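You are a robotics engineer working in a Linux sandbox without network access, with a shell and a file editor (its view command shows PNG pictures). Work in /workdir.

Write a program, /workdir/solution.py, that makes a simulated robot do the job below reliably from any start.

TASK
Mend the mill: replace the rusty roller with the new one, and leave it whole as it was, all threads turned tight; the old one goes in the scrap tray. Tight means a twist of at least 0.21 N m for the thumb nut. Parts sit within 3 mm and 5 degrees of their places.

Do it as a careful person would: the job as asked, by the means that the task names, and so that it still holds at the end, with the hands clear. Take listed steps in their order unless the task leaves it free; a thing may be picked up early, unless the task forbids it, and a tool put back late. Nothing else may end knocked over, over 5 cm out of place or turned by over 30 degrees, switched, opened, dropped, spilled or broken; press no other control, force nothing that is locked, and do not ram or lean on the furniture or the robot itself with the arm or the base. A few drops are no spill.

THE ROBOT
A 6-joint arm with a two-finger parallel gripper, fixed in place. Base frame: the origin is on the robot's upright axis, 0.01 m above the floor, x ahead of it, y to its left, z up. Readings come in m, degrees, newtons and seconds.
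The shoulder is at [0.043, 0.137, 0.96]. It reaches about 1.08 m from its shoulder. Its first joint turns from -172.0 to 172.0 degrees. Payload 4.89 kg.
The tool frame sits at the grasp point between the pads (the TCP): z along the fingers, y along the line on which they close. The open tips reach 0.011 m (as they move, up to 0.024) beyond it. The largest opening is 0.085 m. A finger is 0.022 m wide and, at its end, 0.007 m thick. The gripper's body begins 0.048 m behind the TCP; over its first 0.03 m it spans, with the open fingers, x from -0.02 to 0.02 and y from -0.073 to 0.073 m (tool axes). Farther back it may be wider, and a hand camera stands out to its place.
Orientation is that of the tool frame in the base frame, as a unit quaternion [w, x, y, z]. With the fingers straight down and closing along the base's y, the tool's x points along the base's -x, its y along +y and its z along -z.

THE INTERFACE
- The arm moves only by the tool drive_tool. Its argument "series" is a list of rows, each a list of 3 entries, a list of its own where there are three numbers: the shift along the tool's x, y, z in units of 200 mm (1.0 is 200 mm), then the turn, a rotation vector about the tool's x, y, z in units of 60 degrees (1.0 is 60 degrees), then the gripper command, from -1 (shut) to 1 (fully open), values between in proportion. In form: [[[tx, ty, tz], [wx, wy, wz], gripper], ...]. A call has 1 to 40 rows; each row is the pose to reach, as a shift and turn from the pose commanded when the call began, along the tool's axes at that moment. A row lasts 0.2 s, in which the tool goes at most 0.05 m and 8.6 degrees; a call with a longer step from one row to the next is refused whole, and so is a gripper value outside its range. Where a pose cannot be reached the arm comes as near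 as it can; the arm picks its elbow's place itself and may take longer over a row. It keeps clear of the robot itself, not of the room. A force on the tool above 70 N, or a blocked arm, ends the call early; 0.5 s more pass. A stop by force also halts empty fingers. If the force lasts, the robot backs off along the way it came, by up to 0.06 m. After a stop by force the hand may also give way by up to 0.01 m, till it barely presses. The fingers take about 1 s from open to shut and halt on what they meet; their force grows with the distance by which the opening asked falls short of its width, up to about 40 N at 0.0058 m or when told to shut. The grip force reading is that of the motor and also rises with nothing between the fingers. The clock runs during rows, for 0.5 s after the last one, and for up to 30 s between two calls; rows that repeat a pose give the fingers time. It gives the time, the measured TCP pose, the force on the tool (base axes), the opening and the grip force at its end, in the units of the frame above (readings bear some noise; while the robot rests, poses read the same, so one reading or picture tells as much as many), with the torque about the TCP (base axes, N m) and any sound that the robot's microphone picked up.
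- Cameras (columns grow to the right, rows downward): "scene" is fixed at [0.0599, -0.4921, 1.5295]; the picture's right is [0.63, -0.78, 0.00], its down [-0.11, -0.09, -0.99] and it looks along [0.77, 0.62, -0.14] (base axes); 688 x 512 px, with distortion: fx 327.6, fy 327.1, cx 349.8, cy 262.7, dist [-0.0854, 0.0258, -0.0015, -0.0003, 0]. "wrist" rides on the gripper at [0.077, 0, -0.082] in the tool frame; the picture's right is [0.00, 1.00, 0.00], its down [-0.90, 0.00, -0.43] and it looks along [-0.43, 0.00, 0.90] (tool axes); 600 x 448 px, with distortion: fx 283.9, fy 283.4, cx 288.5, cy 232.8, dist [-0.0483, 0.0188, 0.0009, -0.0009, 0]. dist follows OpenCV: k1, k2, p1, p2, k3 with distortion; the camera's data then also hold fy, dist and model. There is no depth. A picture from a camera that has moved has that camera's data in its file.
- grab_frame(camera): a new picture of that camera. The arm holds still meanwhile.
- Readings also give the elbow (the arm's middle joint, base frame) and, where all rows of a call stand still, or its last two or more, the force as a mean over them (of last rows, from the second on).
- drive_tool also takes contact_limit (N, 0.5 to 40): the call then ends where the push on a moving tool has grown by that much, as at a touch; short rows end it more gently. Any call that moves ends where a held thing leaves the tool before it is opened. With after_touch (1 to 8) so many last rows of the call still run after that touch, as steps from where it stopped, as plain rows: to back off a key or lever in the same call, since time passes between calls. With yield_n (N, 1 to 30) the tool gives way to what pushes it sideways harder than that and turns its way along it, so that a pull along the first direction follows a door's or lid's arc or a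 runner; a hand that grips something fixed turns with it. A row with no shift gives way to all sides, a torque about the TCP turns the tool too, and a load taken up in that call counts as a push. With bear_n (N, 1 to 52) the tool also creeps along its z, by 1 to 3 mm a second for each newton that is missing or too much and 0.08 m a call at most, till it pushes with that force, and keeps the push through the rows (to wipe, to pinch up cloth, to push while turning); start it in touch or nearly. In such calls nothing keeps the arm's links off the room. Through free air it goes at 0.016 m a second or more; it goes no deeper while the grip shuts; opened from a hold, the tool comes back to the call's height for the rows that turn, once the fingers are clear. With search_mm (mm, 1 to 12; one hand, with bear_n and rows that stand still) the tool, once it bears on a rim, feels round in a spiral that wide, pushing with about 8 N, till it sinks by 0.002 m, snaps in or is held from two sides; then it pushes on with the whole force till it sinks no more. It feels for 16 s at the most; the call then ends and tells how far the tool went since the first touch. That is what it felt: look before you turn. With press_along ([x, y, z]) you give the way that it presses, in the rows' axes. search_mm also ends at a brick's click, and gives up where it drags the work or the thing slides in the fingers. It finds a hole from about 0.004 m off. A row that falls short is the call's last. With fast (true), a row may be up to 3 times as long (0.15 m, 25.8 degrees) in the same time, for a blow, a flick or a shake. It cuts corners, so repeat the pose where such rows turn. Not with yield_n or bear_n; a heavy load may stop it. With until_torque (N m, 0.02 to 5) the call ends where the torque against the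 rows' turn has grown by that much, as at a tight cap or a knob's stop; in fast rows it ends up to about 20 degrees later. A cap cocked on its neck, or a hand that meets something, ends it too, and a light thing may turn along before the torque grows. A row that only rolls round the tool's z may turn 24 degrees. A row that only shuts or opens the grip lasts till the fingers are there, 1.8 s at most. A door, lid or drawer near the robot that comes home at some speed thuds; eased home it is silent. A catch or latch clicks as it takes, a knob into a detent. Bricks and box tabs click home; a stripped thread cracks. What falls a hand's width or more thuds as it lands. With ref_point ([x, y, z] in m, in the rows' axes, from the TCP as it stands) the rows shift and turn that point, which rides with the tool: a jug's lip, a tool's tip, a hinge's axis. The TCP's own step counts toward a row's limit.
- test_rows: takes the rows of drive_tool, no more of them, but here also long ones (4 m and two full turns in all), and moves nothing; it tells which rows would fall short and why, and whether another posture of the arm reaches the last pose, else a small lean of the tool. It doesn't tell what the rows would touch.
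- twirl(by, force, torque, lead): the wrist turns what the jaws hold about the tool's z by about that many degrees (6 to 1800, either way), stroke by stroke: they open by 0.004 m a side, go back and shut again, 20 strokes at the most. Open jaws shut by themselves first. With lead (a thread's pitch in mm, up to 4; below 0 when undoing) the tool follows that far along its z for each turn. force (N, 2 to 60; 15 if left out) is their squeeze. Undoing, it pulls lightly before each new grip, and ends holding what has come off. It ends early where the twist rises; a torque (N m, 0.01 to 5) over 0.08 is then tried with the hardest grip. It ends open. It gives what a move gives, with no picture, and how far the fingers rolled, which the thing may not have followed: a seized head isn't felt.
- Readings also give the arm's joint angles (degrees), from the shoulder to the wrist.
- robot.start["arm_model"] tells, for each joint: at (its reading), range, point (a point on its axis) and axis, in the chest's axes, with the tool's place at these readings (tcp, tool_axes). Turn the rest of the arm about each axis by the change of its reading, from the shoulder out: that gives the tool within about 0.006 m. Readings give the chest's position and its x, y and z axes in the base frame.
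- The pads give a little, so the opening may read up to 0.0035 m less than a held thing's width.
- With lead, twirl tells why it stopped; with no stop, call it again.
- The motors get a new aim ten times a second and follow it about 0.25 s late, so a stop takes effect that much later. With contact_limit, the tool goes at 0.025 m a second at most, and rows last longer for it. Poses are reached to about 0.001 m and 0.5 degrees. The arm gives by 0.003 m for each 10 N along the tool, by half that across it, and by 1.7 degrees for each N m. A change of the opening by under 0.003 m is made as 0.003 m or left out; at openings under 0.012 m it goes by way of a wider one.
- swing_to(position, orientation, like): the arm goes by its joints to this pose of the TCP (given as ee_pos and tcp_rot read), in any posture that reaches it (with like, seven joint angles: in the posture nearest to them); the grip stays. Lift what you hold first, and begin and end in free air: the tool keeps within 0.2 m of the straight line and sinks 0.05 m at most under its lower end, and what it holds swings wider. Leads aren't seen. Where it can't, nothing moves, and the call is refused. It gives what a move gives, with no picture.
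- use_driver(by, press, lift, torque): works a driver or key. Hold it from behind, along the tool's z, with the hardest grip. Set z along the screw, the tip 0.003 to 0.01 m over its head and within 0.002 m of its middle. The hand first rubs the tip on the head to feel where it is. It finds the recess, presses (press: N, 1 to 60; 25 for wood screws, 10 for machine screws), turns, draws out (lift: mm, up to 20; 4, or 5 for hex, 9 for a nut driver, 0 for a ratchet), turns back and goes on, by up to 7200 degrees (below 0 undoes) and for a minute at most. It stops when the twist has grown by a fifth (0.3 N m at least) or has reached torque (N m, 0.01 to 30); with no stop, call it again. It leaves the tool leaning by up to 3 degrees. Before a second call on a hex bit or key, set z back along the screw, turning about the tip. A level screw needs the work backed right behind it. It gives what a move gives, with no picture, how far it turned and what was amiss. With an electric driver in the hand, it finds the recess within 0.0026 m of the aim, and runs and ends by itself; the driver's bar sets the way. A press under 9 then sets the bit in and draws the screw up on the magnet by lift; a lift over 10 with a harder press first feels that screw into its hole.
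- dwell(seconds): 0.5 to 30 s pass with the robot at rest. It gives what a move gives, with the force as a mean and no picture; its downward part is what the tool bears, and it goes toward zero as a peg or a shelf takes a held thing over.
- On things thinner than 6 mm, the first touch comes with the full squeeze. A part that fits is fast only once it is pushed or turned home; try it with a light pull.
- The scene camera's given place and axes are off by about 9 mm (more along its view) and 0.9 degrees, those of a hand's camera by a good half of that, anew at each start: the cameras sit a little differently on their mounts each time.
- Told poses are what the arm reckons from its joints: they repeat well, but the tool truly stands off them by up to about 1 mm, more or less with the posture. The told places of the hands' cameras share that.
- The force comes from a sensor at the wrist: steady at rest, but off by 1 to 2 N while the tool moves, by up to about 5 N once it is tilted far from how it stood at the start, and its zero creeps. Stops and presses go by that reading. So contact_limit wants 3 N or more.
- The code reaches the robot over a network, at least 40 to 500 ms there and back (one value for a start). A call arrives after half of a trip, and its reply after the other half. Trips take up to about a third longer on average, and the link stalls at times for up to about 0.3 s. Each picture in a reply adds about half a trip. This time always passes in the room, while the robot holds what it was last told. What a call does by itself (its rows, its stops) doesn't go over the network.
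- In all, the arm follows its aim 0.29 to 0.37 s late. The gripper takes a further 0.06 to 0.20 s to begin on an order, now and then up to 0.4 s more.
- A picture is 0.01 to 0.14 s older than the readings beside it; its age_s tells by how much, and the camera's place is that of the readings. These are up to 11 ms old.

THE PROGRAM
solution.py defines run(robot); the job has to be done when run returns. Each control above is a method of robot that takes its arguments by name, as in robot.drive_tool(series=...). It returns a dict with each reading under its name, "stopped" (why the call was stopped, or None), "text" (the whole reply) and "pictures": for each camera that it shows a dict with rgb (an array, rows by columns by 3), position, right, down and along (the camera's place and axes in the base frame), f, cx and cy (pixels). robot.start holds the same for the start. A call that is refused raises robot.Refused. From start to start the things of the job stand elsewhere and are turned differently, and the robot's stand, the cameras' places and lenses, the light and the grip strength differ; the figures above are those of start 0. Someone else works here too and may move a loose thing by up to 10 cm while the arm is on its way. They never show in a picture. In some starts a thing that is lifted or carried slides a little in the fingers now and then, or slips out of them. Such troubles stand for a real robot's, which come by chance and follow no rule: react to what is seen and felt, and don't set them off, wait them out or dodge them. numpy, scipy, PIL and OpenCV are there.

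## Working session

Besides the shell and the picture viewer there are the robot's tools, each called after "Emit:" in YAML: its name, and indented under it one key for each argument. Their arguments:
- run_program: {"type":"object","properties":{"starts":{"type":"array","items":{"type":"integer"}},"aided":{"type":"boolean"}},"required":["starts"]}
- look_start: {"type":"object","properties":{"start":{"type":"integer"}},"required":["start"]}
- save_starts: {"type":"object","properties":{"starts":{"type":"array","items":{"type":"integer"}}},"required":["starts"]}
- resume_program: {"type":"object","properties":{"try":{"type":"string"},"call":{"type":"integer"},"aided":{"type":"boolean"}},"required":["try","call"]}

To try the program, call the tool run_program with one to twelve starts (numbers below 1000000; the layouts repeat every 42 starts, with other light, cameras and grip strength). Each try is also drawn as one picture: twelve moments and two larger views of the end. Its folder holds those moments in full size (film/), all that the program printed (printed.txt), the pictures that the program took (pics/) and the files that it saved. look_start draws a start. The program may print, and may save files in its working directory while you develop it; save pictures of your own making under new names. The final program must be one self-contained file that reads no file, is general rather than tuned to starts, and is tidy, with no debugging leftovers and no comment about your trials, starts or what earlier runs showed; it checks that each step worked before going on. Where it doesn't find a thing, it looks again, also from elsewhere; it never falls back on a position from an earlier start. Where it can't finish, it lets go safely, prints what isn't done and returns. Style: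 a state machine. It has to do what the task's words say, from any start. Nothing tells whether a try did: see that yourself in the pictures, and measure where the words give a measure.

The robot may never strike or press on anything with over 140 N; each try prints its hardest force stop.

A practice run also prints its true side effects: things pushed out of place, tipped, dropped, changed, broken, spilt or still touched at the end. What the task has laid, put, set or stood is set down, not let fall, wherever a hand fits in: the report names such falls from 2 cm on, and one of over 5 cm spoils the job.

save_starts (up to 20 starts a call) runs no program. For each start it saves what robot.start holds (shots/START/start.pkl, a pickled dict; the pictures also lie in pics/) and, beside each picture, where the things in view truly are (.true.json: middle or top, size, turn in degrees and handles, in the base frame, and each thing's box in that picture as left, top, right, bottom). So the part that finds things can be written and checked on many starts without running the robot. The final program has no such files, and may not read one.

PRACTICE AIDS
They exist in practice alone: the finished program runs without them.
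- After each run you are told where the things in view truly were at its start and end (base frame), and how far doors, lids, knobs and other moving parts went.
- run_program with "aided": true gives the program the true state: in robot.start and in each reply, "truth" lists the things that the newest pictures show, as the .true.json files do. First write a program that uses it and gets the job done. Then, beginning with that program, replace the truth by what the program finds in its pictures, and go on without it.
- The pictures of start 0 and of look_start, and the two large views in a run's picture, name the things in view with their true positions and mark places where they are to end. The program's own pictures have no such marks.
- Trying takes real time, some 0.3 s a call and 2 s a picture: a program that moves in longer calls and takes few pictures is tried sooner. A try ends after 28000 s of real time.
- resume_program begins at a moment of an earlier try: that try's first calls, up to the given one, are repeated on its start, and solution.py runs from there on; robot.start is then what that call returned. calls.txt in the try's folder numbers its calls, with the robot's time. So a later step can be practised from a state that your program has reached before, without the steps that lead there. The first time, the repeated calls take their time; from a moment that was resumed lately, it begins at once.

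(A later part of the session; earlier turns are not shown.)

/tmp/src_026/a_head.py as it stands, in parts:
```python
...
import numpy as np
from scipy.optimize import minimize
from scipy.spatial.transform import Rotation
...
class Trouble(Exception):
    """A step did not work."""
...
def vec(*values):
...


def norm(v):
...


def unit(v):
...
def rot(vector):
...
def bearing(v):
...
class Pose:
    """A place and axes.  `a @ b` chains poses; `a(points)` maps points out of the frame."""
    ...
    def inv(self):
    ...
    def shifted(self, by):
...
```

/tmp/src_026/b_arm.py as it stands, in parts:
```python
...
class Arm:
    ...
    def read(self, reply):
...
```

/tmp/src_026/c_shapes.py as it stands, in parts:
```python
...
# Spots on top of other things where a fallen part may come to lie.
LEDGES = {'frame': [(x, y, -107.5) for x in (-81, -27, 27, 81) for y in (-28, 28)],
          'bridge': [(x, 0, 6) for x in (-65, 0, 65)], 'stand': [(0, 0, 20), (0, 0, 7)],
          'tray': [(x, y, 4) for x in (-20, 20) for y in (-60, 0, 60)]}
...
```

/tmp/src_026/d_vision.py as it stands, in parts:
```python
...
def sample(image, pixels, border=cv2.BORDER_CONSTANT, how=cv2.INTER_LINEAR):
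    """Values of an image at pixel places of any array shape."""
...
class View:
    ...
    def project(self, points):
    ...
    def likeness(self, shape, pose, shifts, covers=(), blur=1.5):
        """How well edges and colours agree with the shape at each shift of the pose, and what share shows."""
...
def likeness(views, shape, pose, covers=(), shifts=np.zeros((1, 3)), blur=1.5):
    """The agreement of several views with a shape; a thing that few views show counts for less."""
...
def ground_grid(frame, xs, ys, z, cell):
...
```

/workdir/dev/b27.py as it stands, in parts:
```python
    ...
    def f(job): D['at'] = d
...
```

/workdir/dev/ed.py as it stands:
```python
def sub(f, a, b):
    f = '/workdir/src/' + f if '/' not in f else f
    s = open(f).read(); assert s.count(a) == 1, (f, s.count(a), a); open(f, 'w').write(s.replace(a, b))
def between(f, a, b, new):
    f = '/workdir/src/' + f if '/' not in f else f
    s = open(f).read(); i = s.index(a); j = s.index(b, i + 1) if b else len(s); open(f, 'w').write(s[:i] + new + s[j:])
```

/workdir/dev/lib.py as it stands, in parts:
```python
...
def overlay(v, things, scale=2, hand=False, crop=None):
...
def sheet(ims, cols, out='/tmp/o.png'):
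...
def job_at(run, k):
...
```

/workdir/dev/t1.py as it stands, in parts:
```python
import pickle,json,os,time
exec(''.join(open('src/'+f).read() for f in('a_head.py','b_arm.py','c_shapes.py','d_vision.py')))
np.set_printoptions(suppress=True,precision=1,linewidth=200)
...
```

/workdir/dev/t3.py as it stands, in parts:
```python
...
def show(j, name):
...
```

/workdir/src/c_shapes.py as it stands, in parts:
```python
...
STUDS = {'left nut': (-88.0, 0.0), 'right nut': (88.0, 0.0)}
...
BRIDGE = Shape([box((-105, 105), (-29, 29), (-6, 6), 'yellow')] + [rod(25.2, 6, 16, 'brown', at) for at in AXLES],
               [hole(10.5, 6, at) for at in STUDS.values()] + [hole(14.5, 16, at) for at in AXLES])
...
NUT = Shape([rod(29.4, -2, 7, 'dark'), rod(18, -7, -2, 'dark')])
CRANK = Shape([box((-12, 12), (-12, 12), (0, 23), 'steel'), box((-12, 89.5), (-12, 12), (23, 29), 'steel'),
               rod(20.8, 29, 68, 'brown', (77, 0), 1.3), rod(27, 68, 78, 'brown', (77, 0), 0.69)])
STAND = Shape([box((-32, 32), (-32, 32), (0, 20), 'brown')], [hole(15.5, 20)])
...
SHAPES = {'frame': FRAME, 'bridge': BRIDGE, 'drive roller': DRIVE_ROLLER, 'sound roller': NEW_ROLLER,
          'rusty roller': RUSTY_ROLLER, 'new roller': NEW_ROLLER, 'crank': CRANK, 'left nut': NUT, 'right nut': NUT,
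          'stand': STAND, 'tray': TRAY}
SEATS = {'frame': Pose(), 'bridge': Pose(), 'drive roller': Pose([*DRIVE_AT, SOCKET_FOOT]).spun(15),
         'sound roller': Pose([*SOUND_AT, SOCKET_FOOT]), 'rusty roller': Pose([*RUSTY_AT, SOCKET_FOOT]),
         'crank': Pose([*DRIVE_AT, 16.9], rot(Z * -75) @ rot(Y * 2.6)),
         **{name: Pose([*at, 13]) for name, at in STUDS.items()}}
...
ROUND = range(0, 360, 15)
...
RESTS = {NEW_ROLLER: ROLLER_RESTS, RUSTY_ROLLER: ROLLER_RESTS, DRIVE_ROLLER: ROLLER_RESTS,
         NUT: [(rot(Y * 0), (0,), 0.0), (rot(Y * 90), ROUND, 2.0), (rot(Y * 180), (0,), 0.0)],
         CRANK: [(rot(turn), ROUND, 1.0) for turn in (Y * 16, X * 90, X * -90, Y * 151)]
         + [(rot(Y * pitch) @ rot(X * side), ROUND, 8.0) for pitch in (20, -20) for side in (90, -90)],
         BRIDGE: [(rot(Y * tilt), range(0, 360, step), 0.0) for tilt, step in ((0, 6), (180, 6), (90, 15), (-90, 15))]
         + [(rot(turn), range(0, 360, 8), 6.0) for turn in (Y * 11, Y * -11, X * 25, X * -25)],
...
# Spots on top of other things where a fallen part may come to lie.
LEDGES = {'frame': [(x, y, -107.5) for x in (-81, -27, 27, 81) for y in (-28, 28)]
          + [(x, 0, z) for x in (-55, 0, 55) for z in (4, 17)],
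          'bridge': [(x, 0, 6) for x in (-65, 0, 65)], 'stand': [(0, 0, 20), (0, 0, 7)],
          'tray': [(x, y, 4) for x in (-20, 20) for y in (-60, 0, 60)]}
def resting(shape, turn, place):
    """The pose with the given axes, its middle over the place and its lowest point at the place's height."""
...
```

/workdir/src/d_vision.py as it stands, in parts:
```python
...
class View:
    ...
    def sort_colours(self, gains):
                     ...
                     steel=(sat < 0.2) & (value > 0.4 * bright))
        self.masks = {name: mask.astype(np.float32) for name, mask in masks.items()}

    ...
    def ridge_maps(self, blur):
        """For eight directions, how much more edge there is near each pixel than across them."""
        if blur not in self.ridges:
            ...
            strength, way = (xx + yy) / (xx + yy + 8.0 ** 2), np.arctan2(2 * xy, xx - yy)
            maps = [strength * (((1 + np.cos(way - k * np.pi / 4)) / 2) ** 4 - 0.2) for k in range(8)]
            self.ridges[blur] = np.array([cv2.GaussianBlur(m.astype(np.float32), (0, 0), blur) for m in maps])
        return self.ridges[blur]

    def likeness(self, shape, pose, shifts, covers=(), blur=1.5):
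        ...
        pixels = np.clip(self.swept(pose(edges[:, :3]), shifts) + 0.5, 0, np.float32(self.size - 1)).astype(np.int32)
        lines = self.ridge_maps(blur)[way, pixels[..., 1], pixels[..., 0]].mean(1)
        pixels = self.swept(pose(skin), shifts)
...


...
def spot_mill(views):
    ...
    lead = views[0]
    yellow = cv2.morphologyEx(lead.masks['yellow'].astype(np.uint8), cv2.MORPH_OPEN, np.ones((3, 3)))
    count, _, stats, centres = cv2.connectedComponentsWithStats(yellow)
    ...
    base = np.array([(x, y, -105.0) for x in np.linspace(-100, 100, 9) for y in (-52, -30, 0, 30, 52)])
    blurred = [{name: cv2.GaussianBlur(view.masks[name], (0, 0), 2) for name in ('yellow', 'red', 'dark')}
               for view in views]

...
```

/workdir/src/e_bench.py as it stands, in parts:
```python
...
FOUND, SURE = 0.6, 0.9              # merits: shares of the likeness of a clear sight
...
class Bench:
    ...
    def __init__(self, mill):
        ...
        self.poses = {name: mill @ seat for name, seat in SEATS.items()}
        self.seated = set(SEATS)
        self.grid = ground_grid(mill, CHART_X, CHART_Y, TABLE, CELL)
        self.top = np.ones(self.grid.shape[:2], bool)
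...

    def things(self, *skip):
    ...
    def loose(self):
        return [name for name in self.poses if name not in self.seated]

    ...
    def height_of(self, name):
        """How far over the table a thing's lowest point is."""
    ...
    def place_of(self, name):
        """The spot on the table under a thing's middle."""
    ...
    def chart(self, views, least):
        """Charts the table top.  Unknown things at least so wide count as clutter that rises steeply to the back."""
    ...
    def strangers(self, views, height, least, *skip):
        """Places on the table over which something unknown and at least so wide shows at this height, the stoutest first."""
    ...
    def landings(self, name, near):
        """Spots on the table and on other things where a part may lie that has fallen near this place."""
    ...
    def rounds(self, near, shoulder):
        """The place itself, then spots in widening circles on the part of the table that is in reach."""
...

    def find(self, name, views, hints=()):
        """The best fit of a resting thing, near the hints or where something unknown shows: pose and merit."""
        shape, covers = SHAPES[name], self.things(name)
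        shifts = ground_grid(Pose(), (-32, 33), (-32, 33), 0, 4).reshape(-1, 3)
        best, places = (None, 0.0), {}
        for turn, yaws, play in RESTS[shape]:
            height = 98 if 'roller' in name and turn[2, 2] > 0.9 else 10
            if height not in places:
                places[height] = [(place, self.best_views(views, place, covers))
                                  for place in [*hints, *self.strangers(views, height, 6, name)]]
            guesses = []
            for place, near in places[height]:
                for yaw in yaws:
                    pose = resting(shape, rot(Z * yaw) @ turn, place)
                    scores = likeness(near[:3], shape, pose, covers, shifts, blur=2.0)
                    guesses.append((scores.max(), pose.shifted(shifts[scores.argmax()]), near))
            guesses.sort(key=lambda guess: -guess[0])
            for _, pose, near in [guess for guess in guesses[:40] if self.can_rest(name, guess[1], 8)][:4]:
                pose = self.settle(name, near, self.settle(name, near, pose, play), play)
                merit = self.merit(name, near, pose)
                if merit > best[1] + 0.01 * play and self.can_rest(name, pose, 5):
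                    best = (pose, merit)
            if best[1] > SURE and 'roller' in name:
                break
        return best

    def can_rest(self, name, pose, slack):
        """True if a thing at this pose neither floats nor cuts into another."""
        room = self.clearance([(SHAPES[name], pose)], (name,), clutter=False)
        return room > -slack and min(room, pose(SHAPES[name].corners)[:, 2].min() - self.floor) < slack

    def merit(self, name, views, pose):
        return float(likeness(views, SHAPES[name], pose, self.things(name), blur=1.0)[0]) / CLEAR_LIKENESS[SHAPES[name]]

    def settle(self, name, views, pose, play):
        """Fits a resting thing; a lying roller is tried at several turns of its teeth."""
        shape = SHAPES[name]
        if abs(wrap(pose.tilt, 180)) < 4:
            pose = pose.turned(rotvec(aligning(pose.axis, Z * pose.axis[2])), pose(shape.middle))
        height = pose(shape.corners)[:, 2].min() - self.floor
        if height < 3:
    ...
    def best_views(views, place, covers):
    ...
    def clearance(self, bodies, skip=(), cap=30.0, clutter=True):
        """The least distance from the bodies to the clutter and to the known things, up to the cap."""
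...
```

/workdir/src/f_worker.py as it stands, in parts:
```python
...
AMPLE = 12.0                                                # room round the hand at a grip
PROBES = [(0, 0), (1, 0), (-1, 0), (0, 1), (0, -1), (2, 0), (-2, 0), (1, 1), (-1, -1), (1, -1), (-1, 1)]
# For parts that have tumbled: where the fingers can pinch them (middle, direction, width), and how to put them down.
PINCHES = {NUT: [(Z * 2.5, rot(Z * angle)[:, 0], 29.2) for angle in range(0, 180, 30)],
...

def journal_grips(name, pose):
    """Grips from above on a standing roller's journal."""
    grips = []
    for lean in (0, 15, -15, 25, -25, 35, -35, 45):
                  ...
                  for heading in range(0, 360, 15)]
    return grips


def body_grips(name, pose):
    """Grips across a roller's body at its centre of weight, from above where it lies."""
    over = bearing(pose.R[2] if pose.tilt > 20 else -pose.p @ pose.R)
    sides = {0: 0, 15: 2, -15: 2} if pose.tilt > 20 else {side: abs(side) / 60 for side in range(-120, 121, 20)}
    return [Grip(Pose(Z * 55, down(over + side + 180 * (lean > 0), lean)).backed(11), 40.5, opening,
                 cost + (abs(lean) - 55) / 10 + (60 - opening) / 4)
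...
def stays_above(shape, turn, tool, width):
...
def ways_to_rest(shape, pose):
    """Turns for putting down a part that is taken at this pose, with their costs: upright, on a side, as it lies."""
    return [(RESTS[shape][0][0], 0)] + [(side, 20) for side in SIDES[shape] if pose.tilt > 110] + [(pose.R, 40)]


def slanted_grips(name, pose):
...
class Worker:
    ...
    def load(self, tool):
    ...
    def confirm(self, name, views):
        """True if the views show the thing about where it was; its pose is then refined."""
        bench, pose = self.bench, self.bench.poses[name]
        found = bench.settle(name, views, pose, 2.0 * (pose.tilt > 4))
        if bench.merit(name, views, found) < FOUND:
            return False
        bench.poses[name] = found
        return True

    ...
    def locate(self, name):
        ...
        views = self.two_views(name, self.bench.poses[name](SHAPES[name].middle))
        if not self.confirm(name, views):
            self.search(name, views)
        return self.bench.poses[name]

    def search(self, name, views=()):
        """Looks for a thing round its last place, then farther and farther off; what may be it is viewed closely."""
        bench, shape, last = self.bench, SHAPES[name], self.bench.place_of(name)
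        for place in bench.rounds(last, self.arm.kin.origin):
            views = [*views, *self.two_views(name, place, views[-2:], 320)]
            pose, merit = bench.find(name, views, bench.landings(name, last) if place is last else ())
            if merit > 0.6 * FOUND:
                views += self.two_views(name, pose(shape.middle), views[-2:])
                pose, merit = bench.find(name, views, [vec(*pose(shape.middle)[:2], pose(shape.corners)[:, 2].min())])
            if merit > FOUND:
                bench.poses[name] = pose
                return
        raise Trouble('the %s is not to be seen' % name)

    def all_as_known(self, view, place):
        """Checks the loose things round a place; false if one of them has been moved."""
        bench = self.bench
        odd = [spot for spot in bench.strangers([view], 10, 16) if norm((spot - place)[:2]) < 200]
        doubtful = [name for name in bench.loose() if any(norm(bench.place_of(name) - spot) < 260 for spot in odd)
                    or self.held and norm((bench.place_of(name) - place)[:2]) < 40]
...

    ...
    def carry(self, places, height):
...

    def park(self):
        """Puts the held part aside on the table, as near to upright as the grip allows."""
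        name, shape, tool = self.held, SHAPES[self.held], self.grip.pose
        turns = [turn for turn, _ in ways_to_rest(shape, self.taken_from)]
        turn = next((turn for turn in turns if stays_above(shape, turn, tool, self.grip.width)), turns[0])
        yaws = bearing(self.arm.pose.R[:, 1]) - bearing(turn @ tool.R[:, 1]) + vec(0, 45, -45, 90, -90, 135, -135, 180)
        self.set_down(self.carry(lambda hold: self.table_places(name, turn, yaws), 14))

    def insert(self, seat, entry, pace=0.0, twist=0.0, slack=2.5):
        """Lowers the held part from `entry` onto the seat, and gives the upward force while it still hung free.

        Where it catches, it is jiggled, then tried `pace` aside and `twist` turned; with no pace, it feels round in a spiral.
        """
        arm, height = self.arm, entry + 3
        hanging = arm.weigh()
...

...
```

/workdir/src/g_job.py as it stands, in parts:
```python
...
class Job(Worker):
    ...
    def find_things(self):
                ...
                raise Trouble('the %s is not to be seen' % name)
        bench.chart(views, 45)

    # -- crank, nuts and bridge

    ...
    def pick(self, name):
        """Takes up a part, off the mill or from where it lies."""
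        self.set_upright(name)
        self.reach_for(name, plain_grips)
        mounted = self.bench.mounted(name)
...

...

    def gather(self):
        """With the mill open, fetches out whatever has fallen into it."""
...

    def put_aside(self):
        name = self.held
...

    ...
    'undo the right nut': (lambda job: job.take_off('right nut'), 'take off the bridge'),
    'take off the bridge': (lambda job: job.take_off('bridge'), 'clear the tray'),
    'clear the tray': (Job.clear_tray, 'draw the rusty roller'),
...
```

```bash
cd /workdir && W=140 ./lg '027_start17' '(DROP|TRUE|route|find|choose|sight) crank|!!' | uniq -f2 | head -32; W=140 ./lg '027_start28' '.' | sed -n '/DROP/,$p' | head -24
```

```text
# 027_start17
40 p12 choose crank [0. 17. 16.9] y-75.0 t2.6 . -> grip(h180 l-0 o45) 
40 p12 choose crank [0. 17. 16.9] y-75.0 t2.6 . None -> grip(h180 l-0 o45) 
51 p13 sight crank False shift [-0.1 0.2 -0.4] turn [0.1 0.3 0.3] merit 0.61 w24.1
52 p13 route crank [0 17 46] [0 17 48] [0 112 48] [0 112 48]
53 p13 DROP crank [0. 112. 47.9] y-75.0 t2.6
55 p13 !! Slipped('dropped')
56 p13 TRUE crank (array([167.9, 244.1, -122.8]), 89)
63 p15 find crank [2] [28] -> ([161.8 189.8 -123.2] y38.2 t88.3 0.73) (60s cpu)
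69 p17 find crank [4] [1] -> ([161.6 189.6 -123.2] y37.4 t89.0 0.72) (15s cpu)
69 p17 choose crank [161.6 189.6 -123.2] y37.4 t89.0 . -> None 
69 p17 choose crank [161.6 189.6 -123.2] y37.4 t89.0 . -> grip(h-10 l-0 o22) 
69 p17 choose crank [161.6 189.6 -123.2] y37.4 t89.0 . -> None 
75 p19 choose crank [162.1 188.2 -122.] y37.6 t88.6 . None -> grip(h-10 l-0 o22) 
86 p22 sight crank False shift [0. 0.7 0.] turn [-0.3 -0.3 -0.7] merit 0.72 w8.1
87 p22 route crank [162 188 -97] [162 188 -70] [175 103 -70] [175 103 -70]
92 p24 sight crank True shift [0. 0. 0.] turn [0. 0. 0.] merit 0.50 w8.1
106 p26 find crank [2] [28] -> ([175.6 104. -122.1] y127.7 t93.4 0.98) (53s cpu)
111 p28 find crank [4] [1] -> ([175.1 103.4 -123.5] y127.4 t89.5 1.03) (14s cpu)
111 p28 choose crank [175.1 103.4 -123.5] y127.4 t89.5 . -> None 
117 p30 choose crank [174.9 103.4 -124.1] y127.4 t88.8 . None -> grip(h90 l90 o42) 
128 p33 sight crank False shift [-0.2 0.4 -0.6] turn [-0.3 0.5 -0.1] merit 0.98 w25.5
134 p35 sight crank True shift [0. 0. 0.] turn [0. 0. 0.] merit 0.95 w25.5
148 p37 find crank [2] [28] -> ([174.6 102.1 -123.7] y127.3 t88.9 1.17) (58s cpu)
154 p39 find crank [4] [1] -> ([174.7 102.4 -123.7] y127.5 t89.0 0.95) (16s cpu)
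154 p39 choose crank [174.7 102.4 -123.7] y127.5 t89.0 . -> None 
160 p41 choose crank [175.5 103. -121.9] y127.8 t93.0 . None -> grip(h90 l90 o42) 
180 p44 sight crank False shift [-0.3 0.4 -0.3] turn [-0.2 -1.5 0.4] merit 0.92 w25.5
186 p46 sight crank True shift [0. 0. 0.] turn [0. 0. 0.] merit 0.95 w25.5
203 p48 find crank [2] [28] -> ([174.7 102.8 -123.4] y127.6 t89.5 1.17) (66s cpu)
209 p50 find crank [4] [1] -> ([174.6 102.9 -123.6] y127.8 t89.5 0.95) (17s cpu)
209 p50 choose crank [174.6 102.9 -123.6] y127.8 t89.5 . -> None 
88 p16 DROP left nut [-44.2 50.1 41.6] y-0.7 t0.4
89 p16 ** ['heard: thud']
90 p16 !! Slipped('dropped')
90 p16 > recover .
92 p16 TRUE left nut unseen
99 p18 find left nut [2] [26] -> ([57. 62.5 -120.7] y-86.0 t90.0 0.73) (6s cpu)
105 p20 find left nut [4] [1] -> ([56.6 62.8 -120.2] y-90.4 t91.1 0.63) 
105 p20 == undo the left nut
105 p20 choose left nut [56.6 62.8 -120.2] y-90.4 t91.1 . -> None 
105 p20 choose left nut [56.6 62.8 -120.2] y-90.4 t91.1 . -> grip(h-0 l-90 o45) 
105 p20 choose left nut [56.6 62.8 -120.2] y-90.4 t91.1 . -> None 
111 p22 merit left nut 2 [54.4 63.8 -121.3] y89.0 t89.3 0.55
117 p24 find left nut [4] [28] -> ([87.9 0. 13.] y40.0 t0.0 0.76) (7s cpu)
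123 p26 find left nut [6] [1] -> ([87.9 0.3 12.9] y38.0 t0.0 1.00) 
123 p26 choose left nut [87.9 0.3 12.9] y38.0 t0.0 . None -> grip(h-60 l0 o45) 
127 p27 merit left nut 1 [88.3 0.1 12.9] y35.4 t0.0 0.92
127 p27 unmoved left nut . -> True 
136 p28 sight left nut False shift [-1. 0.1 -0.1] turn [-0. 0.5 0.] merit 0.83 w29.6
137 p28 touch [84.5 1.8 33.] y157.8 t0.3 short 24.7 F [0.2 3.3 0.]
140 p28 !! Trouble('the left nut does not come away')
140 p28 > recover .
140 p28 == undo the left nut
140 p28 choose left nut [88. 0.3 13.1] y37.8 t0.1 . -> grip(h36 l-0 o45) 
140 p28 choose left nut [88. 0.3 13.1] y37.8 t0.1 . -> grip(h36 l-0 o45) 
```

```bash
cd /workdir && W=150 ./lg '027_start25' '.' | grep -B4 'left the' | grep -v unmoved; W=140 ./lg '027_start25' 'DROP|TRUE' ; W=140 ./lg '027_start23' 'DROP|TRUE|route bridge'
```

```text
44 p14 choose crank [0. 17. 16.9] y-75.0 t2.6 . None -> grip(h180 l-0 o45) 
58 p15 sight crank False shift [-0.3 0. -0.2] turn [0.1 -0.3 -0.] merit 0.49 w24.1
59 p15 route crank [0 17 46] [0 17 48] [0 112 48] [0 112 48]
61 p15 route crank [0 112 48] [0 112 48] [47 143 49] [47 143 19]
62 p15 ** ['stopped in row 14: the held thing left the tool; the commanded pose is now the measured on']
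--
194 p45 merit crank 1 [-73. 139.2 -121.4] y168.3 t91.4 1.02
205 p46 sight crank False shift [-1. 0.8 -0.6] turn [-0.2 -0.9 -0.9] merit 0.90 w25.5
206 p46 route crank [-72 140 -96] [-72 140 96] [-169 137 65] [-169 137 -79]
207 p46 ** ['stopped in row 5: the held thing left the tool; the commanded pose is now the measured one']
--
687 p167 route rusty roller [376 -41 34] [376 -41 34] [523 -106 34] [523 -106 34]
689 p168 find bridge [18] () -> ([-50.7 -134.2 -119.3] y-154.8 t0.0 0.22) (35s cpu)
689 p168 route rusty roller [523 -106 34] [523 -106 34] [-471 -222 34] [-471 -222 34]
693 p169 route rusty roller [-471 -222 34] [-471 -222 34] [-256 -17 34] [-256 -17 34]
694 p169 ** ['heard: thud', 'stopped in row 13: the held thing left the tool; the commanded pose is now the measured on']
--
795 p195 merit new roller 1 [186.9 -118.3 -135.3] y6.4 t0.0 0.84
802 p196 sight new roller False shift [-0.3 0. -0.8] turn [-0. 0.4 -0.1] merit 0.63 w11.9
803 p196 route new roller [187 -119 -110] [187 -119 -75] [50 -38 -75] [50 -38 -75]
804 p196 ** ['stopped in row 5: the held thing left the tool; the commanded pose is now the measured one']
# 027_start25
63 p15 TRUE crank (array([285.4, -5.5, -118.7]), 113)
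208 p46 TRUE crank (array([-125.1, 104.4, -122.7]), 89)
358 p70 DROP bridge [7.5 11.4 63.] y-0.3 t0.1
361 p70 TRUE bridge (array([1.3, -12.6, 25.3]), 37)
695 p169 TRUE rusty roller (array([-293.7, -72.4, -108.7]), 83)
805 p196 TRUE new roller (array([186.9, -118.8, -67.7]), 0)
# 027_start23
84 p17 DROP left nut [-180. 70. -74.5] y140.5 t0.0
87 p17 TRUE left nut (array([-153.9, -8.5, -128.6]), 180)
328 p66 DROP right nut [156.8 52.5 43.1] y139.1 t0.1
331 p66 TRUE right nut (array([227.3, 28.1, -128.6]), 0)
360 p71 DROP bridge [0.3 -0. 3.7] y-0.1 t0.1
363 p71 TRUE bridge (array([0. , -0.8, -0.6]), 0)
391 p77 route bridge [0 0 51] [0 0 63] [-280 30 63] [-280 30 22]
794 p159 route bridge [-280 30 -109] [-280 30 61] [0 0 61] [0 0 61]
```

```bash
cd /workdir && cat > /tmp/e3.py <<'EOF'
exec(open('/workdir/dev/ed.py').read())
# memory
sub('d_vision.py', "mask.astype(np.float32) for name, mask", "mask.astype(np.uint8) for name, mask")
sub('d_vision.py', '''        """For eight directions, how much more edge there is near each pixel than across them."""''',
 '''        """For eight directions, how much more edge there is near each pixel than across them, in 150ths."""''')
sub('d_vision.py', "np.array([cv2.GaussianBlur(m.astype(np.float32), (0, 0), blur) for m in maps])", "np.array([np.int8(np.round(150 * cv2.GaussianBlur(m, (0, 0), blur))) for m in maps])")
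sub('d_vision.py', "maps = [strength * (((1 + np.cos(way - k * np.pi / 4)) / 2) ** 4 - 0.2) for k in range(8)]", "maps = (strength * (((1 + np.cos(way - k * np.pi / 4)) / 2) ** 4 - 0.2) for k in range(8))")
sub('d_vision.py', "pixels[..., 1], pixels[..., 0]].mean(1)", "pixels[..., 1], pixels[..., 0]].mean(1) / 150")
sub('d_vision.py', "lead.masks['yellow'].astype(np.uint8)", "lead.masks['yellow']")
sub('d_vision.py', "cv2.GaussianBlur(view.masks[name], (0, 0), 2)", "cv2.GaussianBlur(np.float32(view.masks[name]), (0, 0), 2)")
sub('g_job.py', """        bench.chart(views, 45)
""", """        bench.chart(views, 45)
        self.views = []
""")
sub('a_head.py', "import minimize", "import differential_evolution, minimize")
open('/workdir/src/d_vision.py', 'a').write('''

def spot_bridge(views, place):
    """Rough poses of the bridge lying anyhow near a place on the table, from its yellow outline alone."""
    plate = vec(*product(np.linspace(-97, 97, 13), (-23, -8, 8, 23), (-4, 4)))
    faces = vec(58 * 12, 210 * 12, 210 * 58)
    yellow = [cv2.GaussianBlur(np.float32(view.masks['yellow']), (0, 0), 2) for view in views]

    def loss(values):
        middles, turns = values[:3].T + place, Rotation.from_euler('xyz', values[3:].T, degrees=True).as_matrix()
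        points, total = plate @ turns.transpose(0, 2, 1) + middles[:, None], 0.0
        for view, mask in zip(views, yellow):
            sight = middles - view.eye.p
            area = abs(unit(sight)[:, None] @ turns)[:, 0] @ faces / np.square(sight).sum(1)
            total += area * (0.4 - sample(mask, view.project(points)).mean(1))
        return total

    bounds = [(-220, 220), (-220, 220), (0, 190), (-90, 90), (-90, 90), (-90, 90)]
    found = [differential_evolution(loss, bounds, popsize=40, maxiter=80, seed=seed, polish=False, vectorized=True,
                                    updating='deferred').x for seed in range(3)]
    return [Pose(v[:3] + place, Rotation.from_euler('xyz', v[3:], degrees=True).as_matrix() @ rot(flip * 180))
            for v in found for flip in (0 * X, X, Y, Z)]
''')
between('c_shapes.py', "         BRIDGE: [(rot(Y * tilt)", "         STAND:", """         BRIDGE: [(rot(Y * tilt), range(0, 360, 6), 0.0) for tilt in (0, 180, 90, -90)],
""")
sub('c_shapes.py', """ for y in (-28, 28)]
          + [(x, 0, z) for x in (-55, 0, 55) for z in (4, 17)],
""", """ for y in (-28, 28)],
""")
between('e_bench.py', "    def find(self", "    def merit(", '''    def find(self, name, views, hints=()):
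        """The best fit of a resting thing, near the hints or else where something unknown shows: pose and merit."""
        shape, covers = SHAPES[name], self.things(name)
        shifts = ground_grid(Pose(), (-32, 33), (-32, 33), 0, 4).reshape(-1, 3)
        best, places = (None, 0.0), {}
        for turn, yaws, play in RESTS[shape]:
            height = 98 if 'roller' in name and turn[2, 2] > 0.9 else 10
            if height not in places:
                places[height] = [(place, self.best_views(views, place, covers))
                                  for place in hints or self.strangers(views, height, 6, name)]
            guesses = []
            for (place, near), yaw in product(places[height], yaws):
                pose = resting(shape, rot(Z * yaw) @ turn, place)
                scores = likeness(near[:3], shape, pose, covers, shifts, blur=2.0)
                guesses.append((scores.max(), pose.shifted(shifts[scores.argmax()]), near))
            guesses.sort(key=lambda guess: -guess[0])
            for _, pose, near in [guess for guess in guesses[:40] if self.can_rest(name, guess[1], 8)][:4]:
                best = self.better(best, name, near, pose, play)
            if best[1] > SURE and 'roller' in name:
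                break
        if shape is BRIDGE and hints and best[1] < SURE:
            for pose in spot_bridge(views, vec(*np.mean(hints, 0)[:2], self.floor)):
                best = self.better(best, name, views, pose, 8.0)
        return best

    def better(self, best, name, views, guess, play):
        """The better of the best pose and merit so far and those that the guess leads to."""
        pose = self.settle(name, views, self.settle(name, views, guess, play), play)
        merit = self.merit(name, views, pose)
        return (pose, merit) if merit > best[1] + 0.01 * play and self.can_rest(name, pose, 5) else best

    def can_rest(self, name, pose, slack):
        """True if a thing at this pose doesn't float, cut into another or stand where its twin does."""
        shape = SHAPES[name]
        room = self.clearance([(shape, pose)], (name,), clutter=False)
        twins = [place(shape.middle) for other, place in self.things(name) if other is shape]
        return (room > -slack and min(room, pose(shape.corners)[:, 2].min() - self.floor) < slack
                and all(norm(twin - pose(shape.middle)) > 12 for twin in twins))

''')
between('f_worker.py', "    def search(self", "    def all_as_known", '''    def search(self, name, views=()):
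        """Looks for a thing round its last place, then farther and farther off; what may be it is viewed closely."""
        bench, shape, last = self.bench, SHAPES[name], self.bench.place_of(name)
        bench.lost.add(name)
        for place in bench.rounds(last, self.arm.kin.origin):
            views = [*views[-4:], *self.two_views(name, place, views[-2:], 320)]
            pose, merit = bench.find(name, views)
            if merit < SURE and place is last:
                pose, merit = max((pose, merit), bench.find(name, views, bench.landings(name, last)), key=lambda f: f[1])
            if merit > 0.6 * FOUND:
                views += self.two_views(name, pose(shape.middle), views[-2:])
                pose, merit = bench.find(name, views, [vec(*pose(shape.middle)[:2], pose(shape.corners)[:, 2].min())])
            if merit > FOUND:
                bench.poses[name] = pose
                bench.lost.remove(name)
                return
        raise Trouble('the %s is not to be seen' % name)

''')
sub('f_worker.py', "        if not self.confirm(name, views):\n            self.search(name, views)", "        if name in self.bench.lost or not self.confirm(name, views):\n            self.search(name, views)")
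sub('e_bench.py', "        self.seated = set(SEATS)\n", "        self.seated, self.lost = set(SEATS), set()\n")
sub('e_bench.py', "if name not in self.seated]", "if name not in self.seated | self.lost]")
# grips
between('f_worker.py', "# For parts that have tumbled", "\n\ndef journal_grips", """# For parts that have tumbled: where the fingers can pinch them (middle, direction, width), how they can be put down
# on their way to upright, and where a pinch may lie on the pads (across, up).
PINCHES = {NUT: [(Z * 2.5, rot(Z * angle)[:, 0], 29.2) for angle in range(0, 180, 30)],
           CRANK: [(vec(77, 0, 62), X, 26), (Z * 16, Y, 24), (vec(38, 0, 26), Z, 8)],
           BRIDGE: [(X * x, Y, 58) for x in (0, -17, 17)]
           + [(vec(x, y, 0), Z, 12) for x, y in ((0, -20), (30, 20), (-30, 20))]}
SIDES = {NUT: [rot(Y * 90) @ rot(Z * angle) for angle in range(0, 360, 30)], CRANK: [rot(X * 90), rot(X * -90)],
         BRIDGE: [rot(turn) for turn in (X * 35, X * -35, Y * 90, Y * -90)]}
BITES = [(0, 9), (4, 6), (-4, 6), (6.5, 4), (-6.5, 4), (8, 2), (-8, 2)]
""")
sub('f_worker.py', """    return [(RESTS[shape][0][0], 0)] + [(side, 20) for side in SIDES[shape] if pose.tilt > 110] + [(pose.R, 40)]
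""", """    sides = [side for side in SIDES[shape] if Pose(R=side).tilt < pose.tilt - 20]
    return [(RESTS[shape][0][0], 0), *[(side, 20) for side in sides], (pose.R, UNTURNED)]
""")
sub('f_worker.py', "PROBES = ", "UNTURNED = 40.0                                             # cost of a grip that can shift a part but not right it\nPROBES = ")
sub('f_worker.py', """    return grips


class Worker""", """    return grips


def righting_grips(name, pose):
    return [grip for grip in slanted_grips(name, pose) if grip.cost < UNTURNED]


class Worker""")
between('f_worker.py', "    def park(self)", "    def insert(", '''    def park(self):
        """Puts the held part aside on the table: upright if the grip allows, else where a new grip can right it."""
        name, shape, tool = self.held, SHAPES[self.held], self.grip.pose
        turns = [turn for turn, _ in ways_to_rest(shape, self.taken_from)]
        turn = next((turn for turn in turns if stays_above(shape, turn, tool, self.grip.width)), turns[0])
        yaws = bearing(self.arm.pose.R[:, 1]) - bearing(turn @ tool.R[:, 1]) + vec(0, 45, -45, 90, -90, 135, -135, 180)

        def places(hold):
            return (pose for pose in self.table_places(name, turn, yaws)
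                    if pose.tilt < 45 or self.choose(name, pose, righting_grips))

        self.set_down(self.carry(places, 14))

''')
between('g_job.py', "    def gather(self)", "    def put_aside", '''    def take_off_bridge(self):
        if 'bridge' in self.bench.lost:
            self.search('bridge')
        self.take_off('bridge')

    def gather(self):
        """With the mill open, looks again for what is lost and fetches out what has fallen in."""
        for name in ('bridge', 'crank', *STUDS):
            if name in self.bench.lost:
                self.search(name)
            self.take_off(name)

''')
sub('g_job.py', "(lambda job: job.take_off('bridge'), ", "(Job.take_off_bridge, ")
between('g_job.py', "        bench, pose = self.bench, self.bench.poses[name]\n        if bench.height_of(name) < 40", "        self.set_upright(name)\n        if bench.height_of", '''        bench, pose = self.bench, self.bench.poses[name]
        in_reach = self.choose(name, pose, plain_grips) or self.choose(name, pose, slanted_grips)
        if name in bench.lost or bench.height_of(name) < 40 and not in_reach:
            return      # it has fallen, and has to wait till the mill is open
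''')
EOF
python /tmp/e3.py && cat > dev/t4.py <<'EOF'
exec(open('/workdir/dev/lib.py').read())
exec(open('/workdir/dev/t3.py').read().split("j, v = job_at")[0].split('\n', 1)[1])
import resource
j, v = job_at('027_start12', 193); show(j, 'left nut')
ims = []
for run, ks in (('026_start11', (23, 24)), ('026_start16', (25, 26)), ('027_start25', (71, 72)), ('027_start25', (73, 74))):
    j, v = job_at(run, ks[-1]); vs = [load(run, k) for k in ks]; b = j.bench
    t = time.time(); best = (None, 0)
    gs = spot_bridge(vs, b.place_of('bridge')); print([((b.mill.inv() @ g).p.round(), round(g.tilt)) for g in gs[::4]], time.time() - t)
    for g in gs: best = b.better(best, 'bridge', vs, g, 8.0)
    print('free', best[1], time.time() - t)
    if best[0]: b.poses['bridge'] = best[0]; show(j, 'bridge')
    ims += [overlay(w, [(BRIDGE, best[0] or gs[0])], 1) for w in vs[:1]]
sheet(ims, 2); print(resource.getrusage(0).ru_maxrss / 1000)
EOF
python dev/t4.py; W=120 ./lg 027_start25 . | sed -n '/== put on the bridge/,$p' | head -14
```

```text
left nut [-180.45   68.95 -128.3 ] yaw -133 tilt 180 r 794
 grips 144 0.4s 0.6s cost 28.7 width 29.2 slant 50 room 12.0
[(array([ -22., -171., -115.]), 3), (array([ -21., -171., -116.]), 3), (array([ -22., -171., -116.]), 3)] 1.009155511856079
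free 1.1723954248223027 3.5908572673797607
bridge [ -17.25 -169.85 -120.03] yaw 35 tilt 178 r 659
 grips 405 0.5s 0.3s cost 21.0 width 58 slant 29 room 12.0
[(array([ -63., -152., -118.]), 4), (array([ -63., -152., -118.]), 8), (array([ -63., -152., -117.]), 7)] 1.230454683303833
free 1.2293849619342778 3.940096139907837
bridge [ -58.26 -154.69 -119.34] yaw -32 tilt 179 r 617
 grips 399 0.3s 0.3s cost 21.0 width 58 slant 29 room 12.0
[(array([ 18., -13.,  26.]), 27), (array([ 18., -12.,  26.]), 28), (array([ 11., -19.,  -0.]), 36)] 2.787242889404297
free 0.4694849050799807 5.6703941822052
bridge [18.52 -9.42 31.24] yaw -5 tilt 33 r 697
 grips 142 0.3s 0.2s cost 8.1 width 58 slant 33 room 12.0
[(array([  3., -12.,  32.]), 15), (array([  3., -12.,  32.]), 19), (array([  3., -12.,  32.]), 18)] 1.242258071899414
free 0.7439221578001013 4.7652974128723145
bridge [  1.44 -13.35  28.04] yaw -5 tilt 166 r 694
 grips 360 0.4s 0.7s cost 24.7 width 58 slant 52 room 9.2
183.092
875 p209 == put on the bridge
881 p211 merit drive roller 2 [1.1 15.8 -118.5] y17.7 t0.9 1.31
881 p211 sits drive roller [2] -> True 
881 p211 merit sound roller 2 [-33.6 -18.5 -118.5] y-1.5 t0.9 1.34
881 p211 sits sound roller [2] -> True 
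881 p211 merit new roller 2 [35. -17.6 -118.8] y0.5 t0.9 0.93
881 p211 sits new roller [2] -> True 
881 p211 choose bridge [31. 45.8 -128.9] y0.0 t0.2 . -> None 
887 p213 merit bridge 2 [28. 44.6 -129.3] y-0.4 t0.0 0.14
893 p215 find bridge [4] [25] -> ([-59.5 -157.4 -30.3] y169.9 t90.0 0.18) (208s cpu)
900 p217 find bridge [6] () -> ([-46. -172.8 -119.3] y-154.8 t0.0 0.23) (42s cpu)
906 p219 find bridge [8] () -> ([-46. -172.8 -119.3] y-154.8 t0.0 0.23) (44s cpu)
910 p221 find bridge [10] () -> ([-46. -172.8 -119.3] y-154.8 t0.0 0.23) (47s cpu)
916 p223 find bridge [12] () -> ([-60.9 -163.2 -30.3] y-158.6 t90.0 0.18) (45s cpu)
```

View /tmp/o.png

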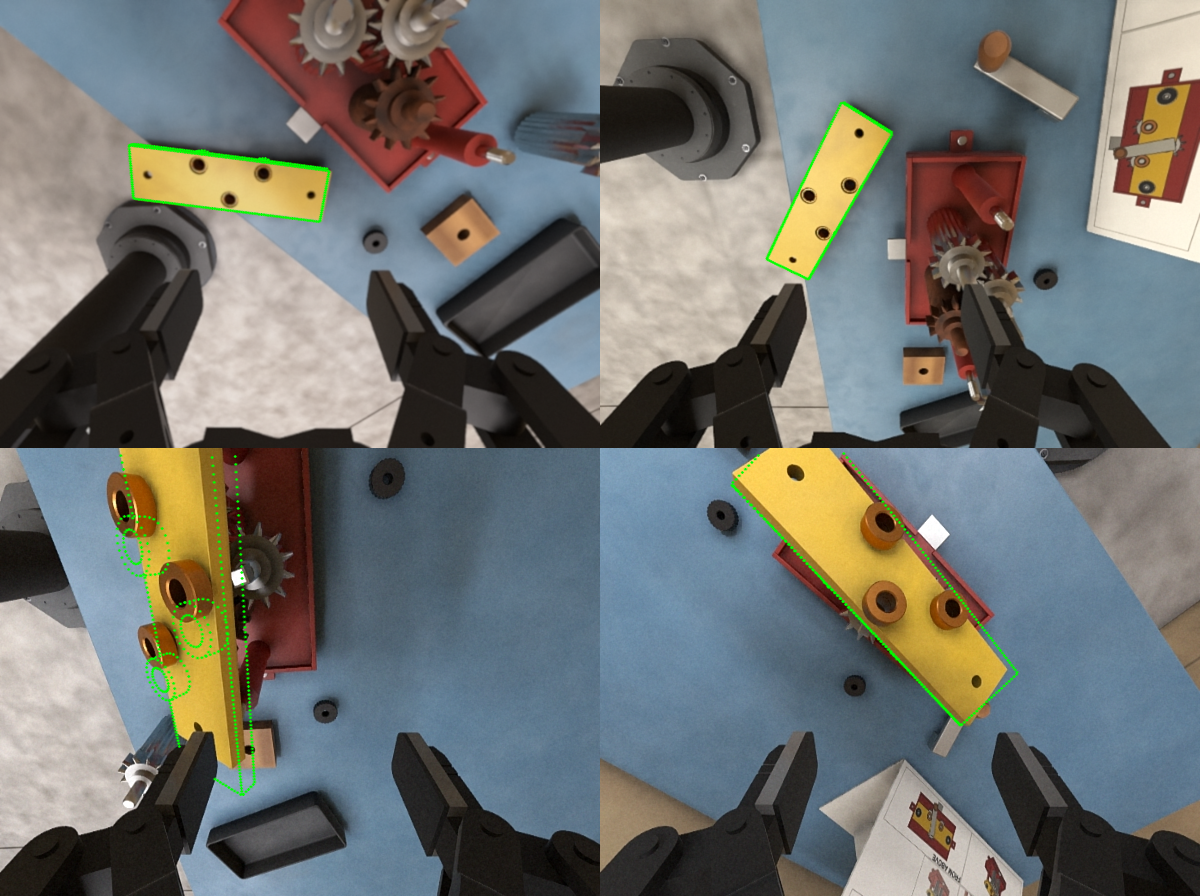

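```bash
cd /workdir && cat > /tmp/e4.py <<'EOF'
exec(open('/workdir/dev/ed.py').read())
sub('d_vision.py', """    yellow = [cv2.GaussianBlur(np.float32(view.masks['yellow']), (0, 0), 2) for view in views]
""", """    yellow = [cv2.GaussianBlur(np.maximum(view.masks['yellow'], 0.4 * view.masks['brown']) - 0.5, (0, 0), 2)
              for view in views]
""")
sub('d_vision.py', "total += area * (0.4 - sample(mask, view.project(points)).mean(1))", "total -= area * sample(mask, view.project(points)).mean(1)")
sub('d_vision.py', "np.linspace(-97, 97, 13), (-23, -8, 8, 23), (-4, 4)", "np.linspace(-101, 101, 17), np.linspace(-26, 26, 6), (-5, 5)")
sub('/workdir/dev/t4.py', "('026_start11', (23, 24)), ('026_start16', (25, 26)), ", "('026_start11', (23, 24)), ('027_start25', (212, 213, 214, 215)), ('027_start25', (214, 215)), ('027_start25', (71, 72, 73, 74)), ")
sub('/workdir/dev/t4.py', "sheet(ims, 2)", "sheet([cv2.resize(i, None, fx=.7, fy=.7) for i in ims], 3)")
EOF
python /tmp/e4.py; python dev/t4.py | grep -v grips
```

```text
left nut [-180.45   68.95 -128.3 ] yaw -133 tilt 180 r 794
[(array([ -17., -169., -121.]), 3), (array([ -24., -175., -126.]), 9), (array([ -16., -169., -122.]), 1)] 2.211453437805176
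free 1.1949841924902256 4.409160614013672
bridge [ -15.53 -168.43 -119.39] yaw 35 tilt 179 r 661
[(array([-183.,   -1.,   45.]), 45), (array([ -53., -154., -110.]), 72), (array([-197.,  201.,   52.]), 14)] 5.018658876419067
free 0.1371483353426658 7.44373893737793
bridge [ -50.04 -151.25  -69.56] yaw 40 tilt 103 r 562
[(array([-183.,    4.,   51.]), 47), (array([-181.,    4.,   52.]), 45), (array([243., 116.,   2.]), 32)] 3.143566370010376
free 0 4.650468349456787
[(array([  3., -13.,  26.]), 32), (array([  2., -13.,  26.]), 33), (array([  3., -13.,  26.]), 34)] 3.9029576778411865
free 0 9.461484909057617
[(array([ 0., -4., 34.]), 32), (array([ 0., -4., 34.]), 32), (array([-7.,  2., 54.]), 37)] 3.0605688095092773
free 0.5100468488115012 5.586926460266113
bridge [-1.57 -3.35 34.11] yaw -5 tilt 33 r 704
[(array([  4., -13.,  26.]), 26), (array([  4., -13.,  26.]), 24), (array([  4., -12.,  26.]), 25)] 1.6880970001220703
free 0.8193311727119357 4.545537948608398
bridge [  1.74 -11.89  24.83] yaw -6 tilt 156 r 695
324.408
```

View /tmp/o.png

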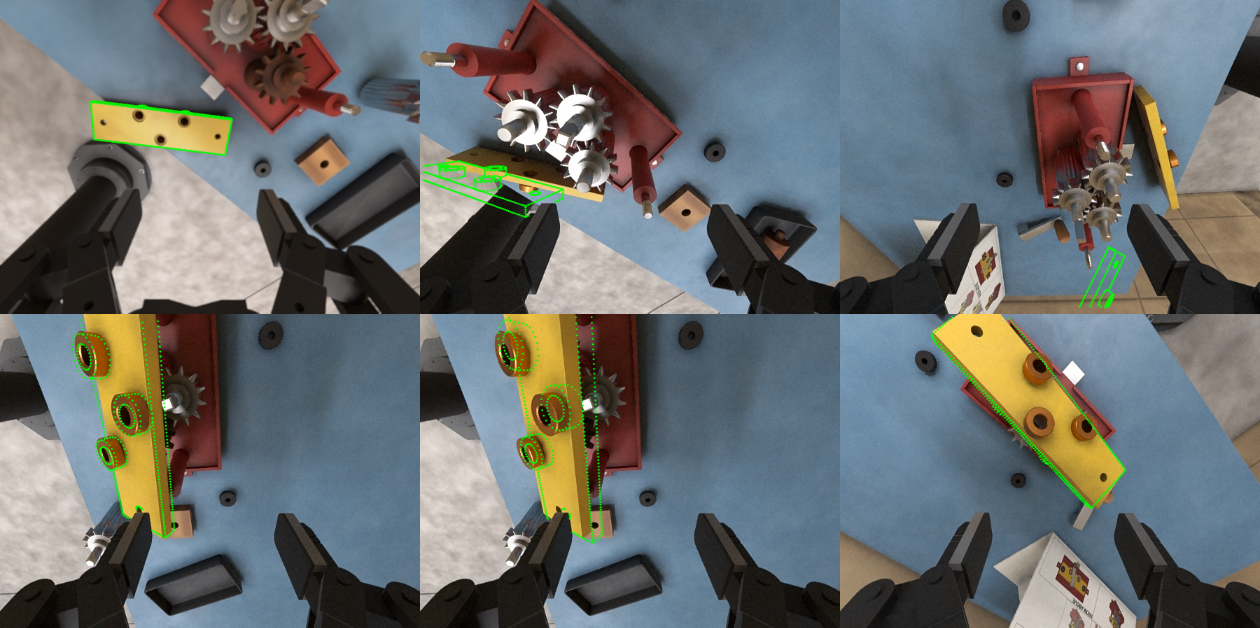

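```bash
cd /workdir && cat > /tmp/e5.py <<'EOF'
exec(open('/workdir/dev/ed.py').read())
between('d_vision.py', "    bounds = [(-220", "    return [Pose(v[:3] + place", """    bounds, found = vec((-250, 250), (-250, 250), (0, 190), (-90, 90), (-90, 90), (-90, 90)), []
    for seed in range(3):
        trials = np.random.default_rng(seed).uniform(*bounds.T, (100000, 6))
        hits = sum(sample(mask, view.project(trials[:, :3] + place)) for view, mask in zip(views, yellow))
        found.append(differential_evolution(loss, bounds, 'randtobest1bin', maxiter=80, seed=seed, polish=False,
                                            init=trials[np.argsort(-hits)[:200]], vectorized=True, updating='deferred').x)
""")
sub('e_bench.py', "self.can_rest(name, pose, 5) else best", "self.can_rest(name, pose, max(5, play)) else best")
sub('c_shapes.py', "BRIDGE: [(rot(Y * tilt), range(0, 360, 6), 0.0) for tilt in (0, 180, 90, -90)],", """BRIDGE: [(rot(turn), range(0, 360, 6), 0.0) for turn in (Y * 0, Y * 180, X * 90, X * -90)]
         + [(rot(Y * tilt), ROUND, 0.0) for tilt in (90, -90)],""")
EOF
python /tmp/e5.py; cat >> dev/t4.py <<'EOF'
j, v = job_at('027_start25', 215); vs = [load('027_start25', k) for k in (212, 213, 214, 215)]; b = j.bench
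t = time.time(); pose, m = b.find('bridge', vs); print('find', m, time.time() - t); b.poses['bridge'] = pose; show(j, 'bridge')
EOF
python dev/t4.py
```

```text
left nut [-180.45   68.95 -128.3 ] yaw -133 tilt 180 r 794
 grips 144 0.4s 0.3s cost 28.7 width 29.2 slant 50 room 12.0Traceback (most recent call last):
    return self._mapfunc(func, iterable)
           ~~~~~~~~~~~~~^^^^^^^^^^^^^^^^
    return np.atleast_1d(func(x.T))
                         ~~~~^^^^^
    return self.f(x, *self.args)
           ~~~~~~^^^^^^^^^^^^^^^
TypeError: spot_bridge.<locals>.loss() takes 1 positional argument but 15 were given

The above exception was the direct cause of the following exception:

Traceback (most recent call last):
TypeError: The map-like callable must be of the form f(func, iterable)

The above exception was the direct cause of the following exception:

Traceback (most recent call last):
  File "/workdir/dev/t4.py", line 9, in <module>
    gs = spot_bridge(vs, b.place_of('bridge')); print([((b.mill.inv() @ g).p.round(), round(g.tilt)) for g in gs[::4]], time.time() - t)
  File "<string>", line 758, in spot_bridge
RuntimeError: The map-like callable must be of the form f(func, iterable), returning a sequence of numbers the same length as 'iterable'
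```

```bash
cd /workdir && cat > /tmp/e6.py <<'EOF'
exec(open('/workdir/dev/ed.py').read())
between('d_vision.py', "        found.append(differential", "    return [Pose(v[:3] + place", """        found.append(differential_evolution(
            loss, bounds, strategy='randtobest1bin', maxiter=80, init=trials[np.argsort(-hits)[:200]], seed=seed,
            polish=False, vectorized=True, updating='deferred').x)
""")
EOF
python /tmp/e6.py; python dev/t4.py 2>&1 | tail -32
```

```text
left nut [-180.45   68.95 -128.3 ] yaw -133 tilt 180 r 794
 grips 144 0.4s 0.3s cost 28.7 width 29.2 slant 50 room 12.0
[(array([ -17., -169., -121.]), 2), (array([ -24., -175., -126.]), 7), (array([-167., -244.,   53.]), 76)] 2.5071322917938232
free 1.1945558995319647 4.518161058425903
bridge [ -15.53 -168.42 -119.4 ] yaw 35 tilt 179 r 661
 grips 398 0.4s 0.3s cost 21.0 width 58 slant 30 room 12.0
[(array([ -52., -154., -111.]), 70), (array([ -45., -154., -116.]), 24), (array([ -53., -154., -110.]), 71)] 3.0046706199645996
free 0.12432353057748281 7.131772041320801
bridge [ -52.52 -152.6   -74.18] yaw 38 tilt 75 r 561
 grips 262 0.6s 0.4s cost 9.2 width 58 slant 67 room 12.0
[(array([ -52., -150., -108.]), 80), (array([ -52., -151., -109.]), 81), (array([ -52., -150., -108.]), 82)] 2.977414131164551
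free 0.5892414019946522 6.152169942855835
bridge [ -46.46 -145.82 -106.21] yaw 25 tilt 75 r 566
 grips 178 0.6s 0.5s cost 20.5 width 12 slant 15 room 12.0
[(array([  2., -13.,  26.]), 33), (array([  2., -12.,  26.]), 32), (array([  2., -13.,  26.]), 35)] 3.0198090076446533
free 0.9906960654176963 7.756322622299194
bridge [  1.49 -12.58  25.72] yaw -5 tilt 37 r 695
 grips 148 0.2s 0.2s None
[(array([ 2., -4., 34.]), 31), (array([ 1., -4., 34.]), 32), (array([ 2., -4., 34.]), 31)] 3.4029014110565186
free 0.5177490779739586 6.898691415786743
bridge [ 2.68 -3.51 33.9 ] yaw -5 tilt 33 r 704
 grips 138 0.2s 0.2s None
[(array([  4., -12.,  24.]), 27), (array([  4., -13.,  25.]), 29), (array([  4., -13.,  26.]), 24)] 1.8236420154571533
free 1.014982692667982 5.406211614608765
bridge [  1.55 -12.55  25.6 ] yaw -5 tilt 37 r 695
 grips 148 0.2s 0.2s None
304.904
find 0.6254698876289165 57.17751741409302
bridge [  -7.7  -118.7  -105.65] yaw 25 tilt 90 r 589
 grips 182 0.2s 0.2s cost 20.0 width 12 slant 0 room 12.0
```

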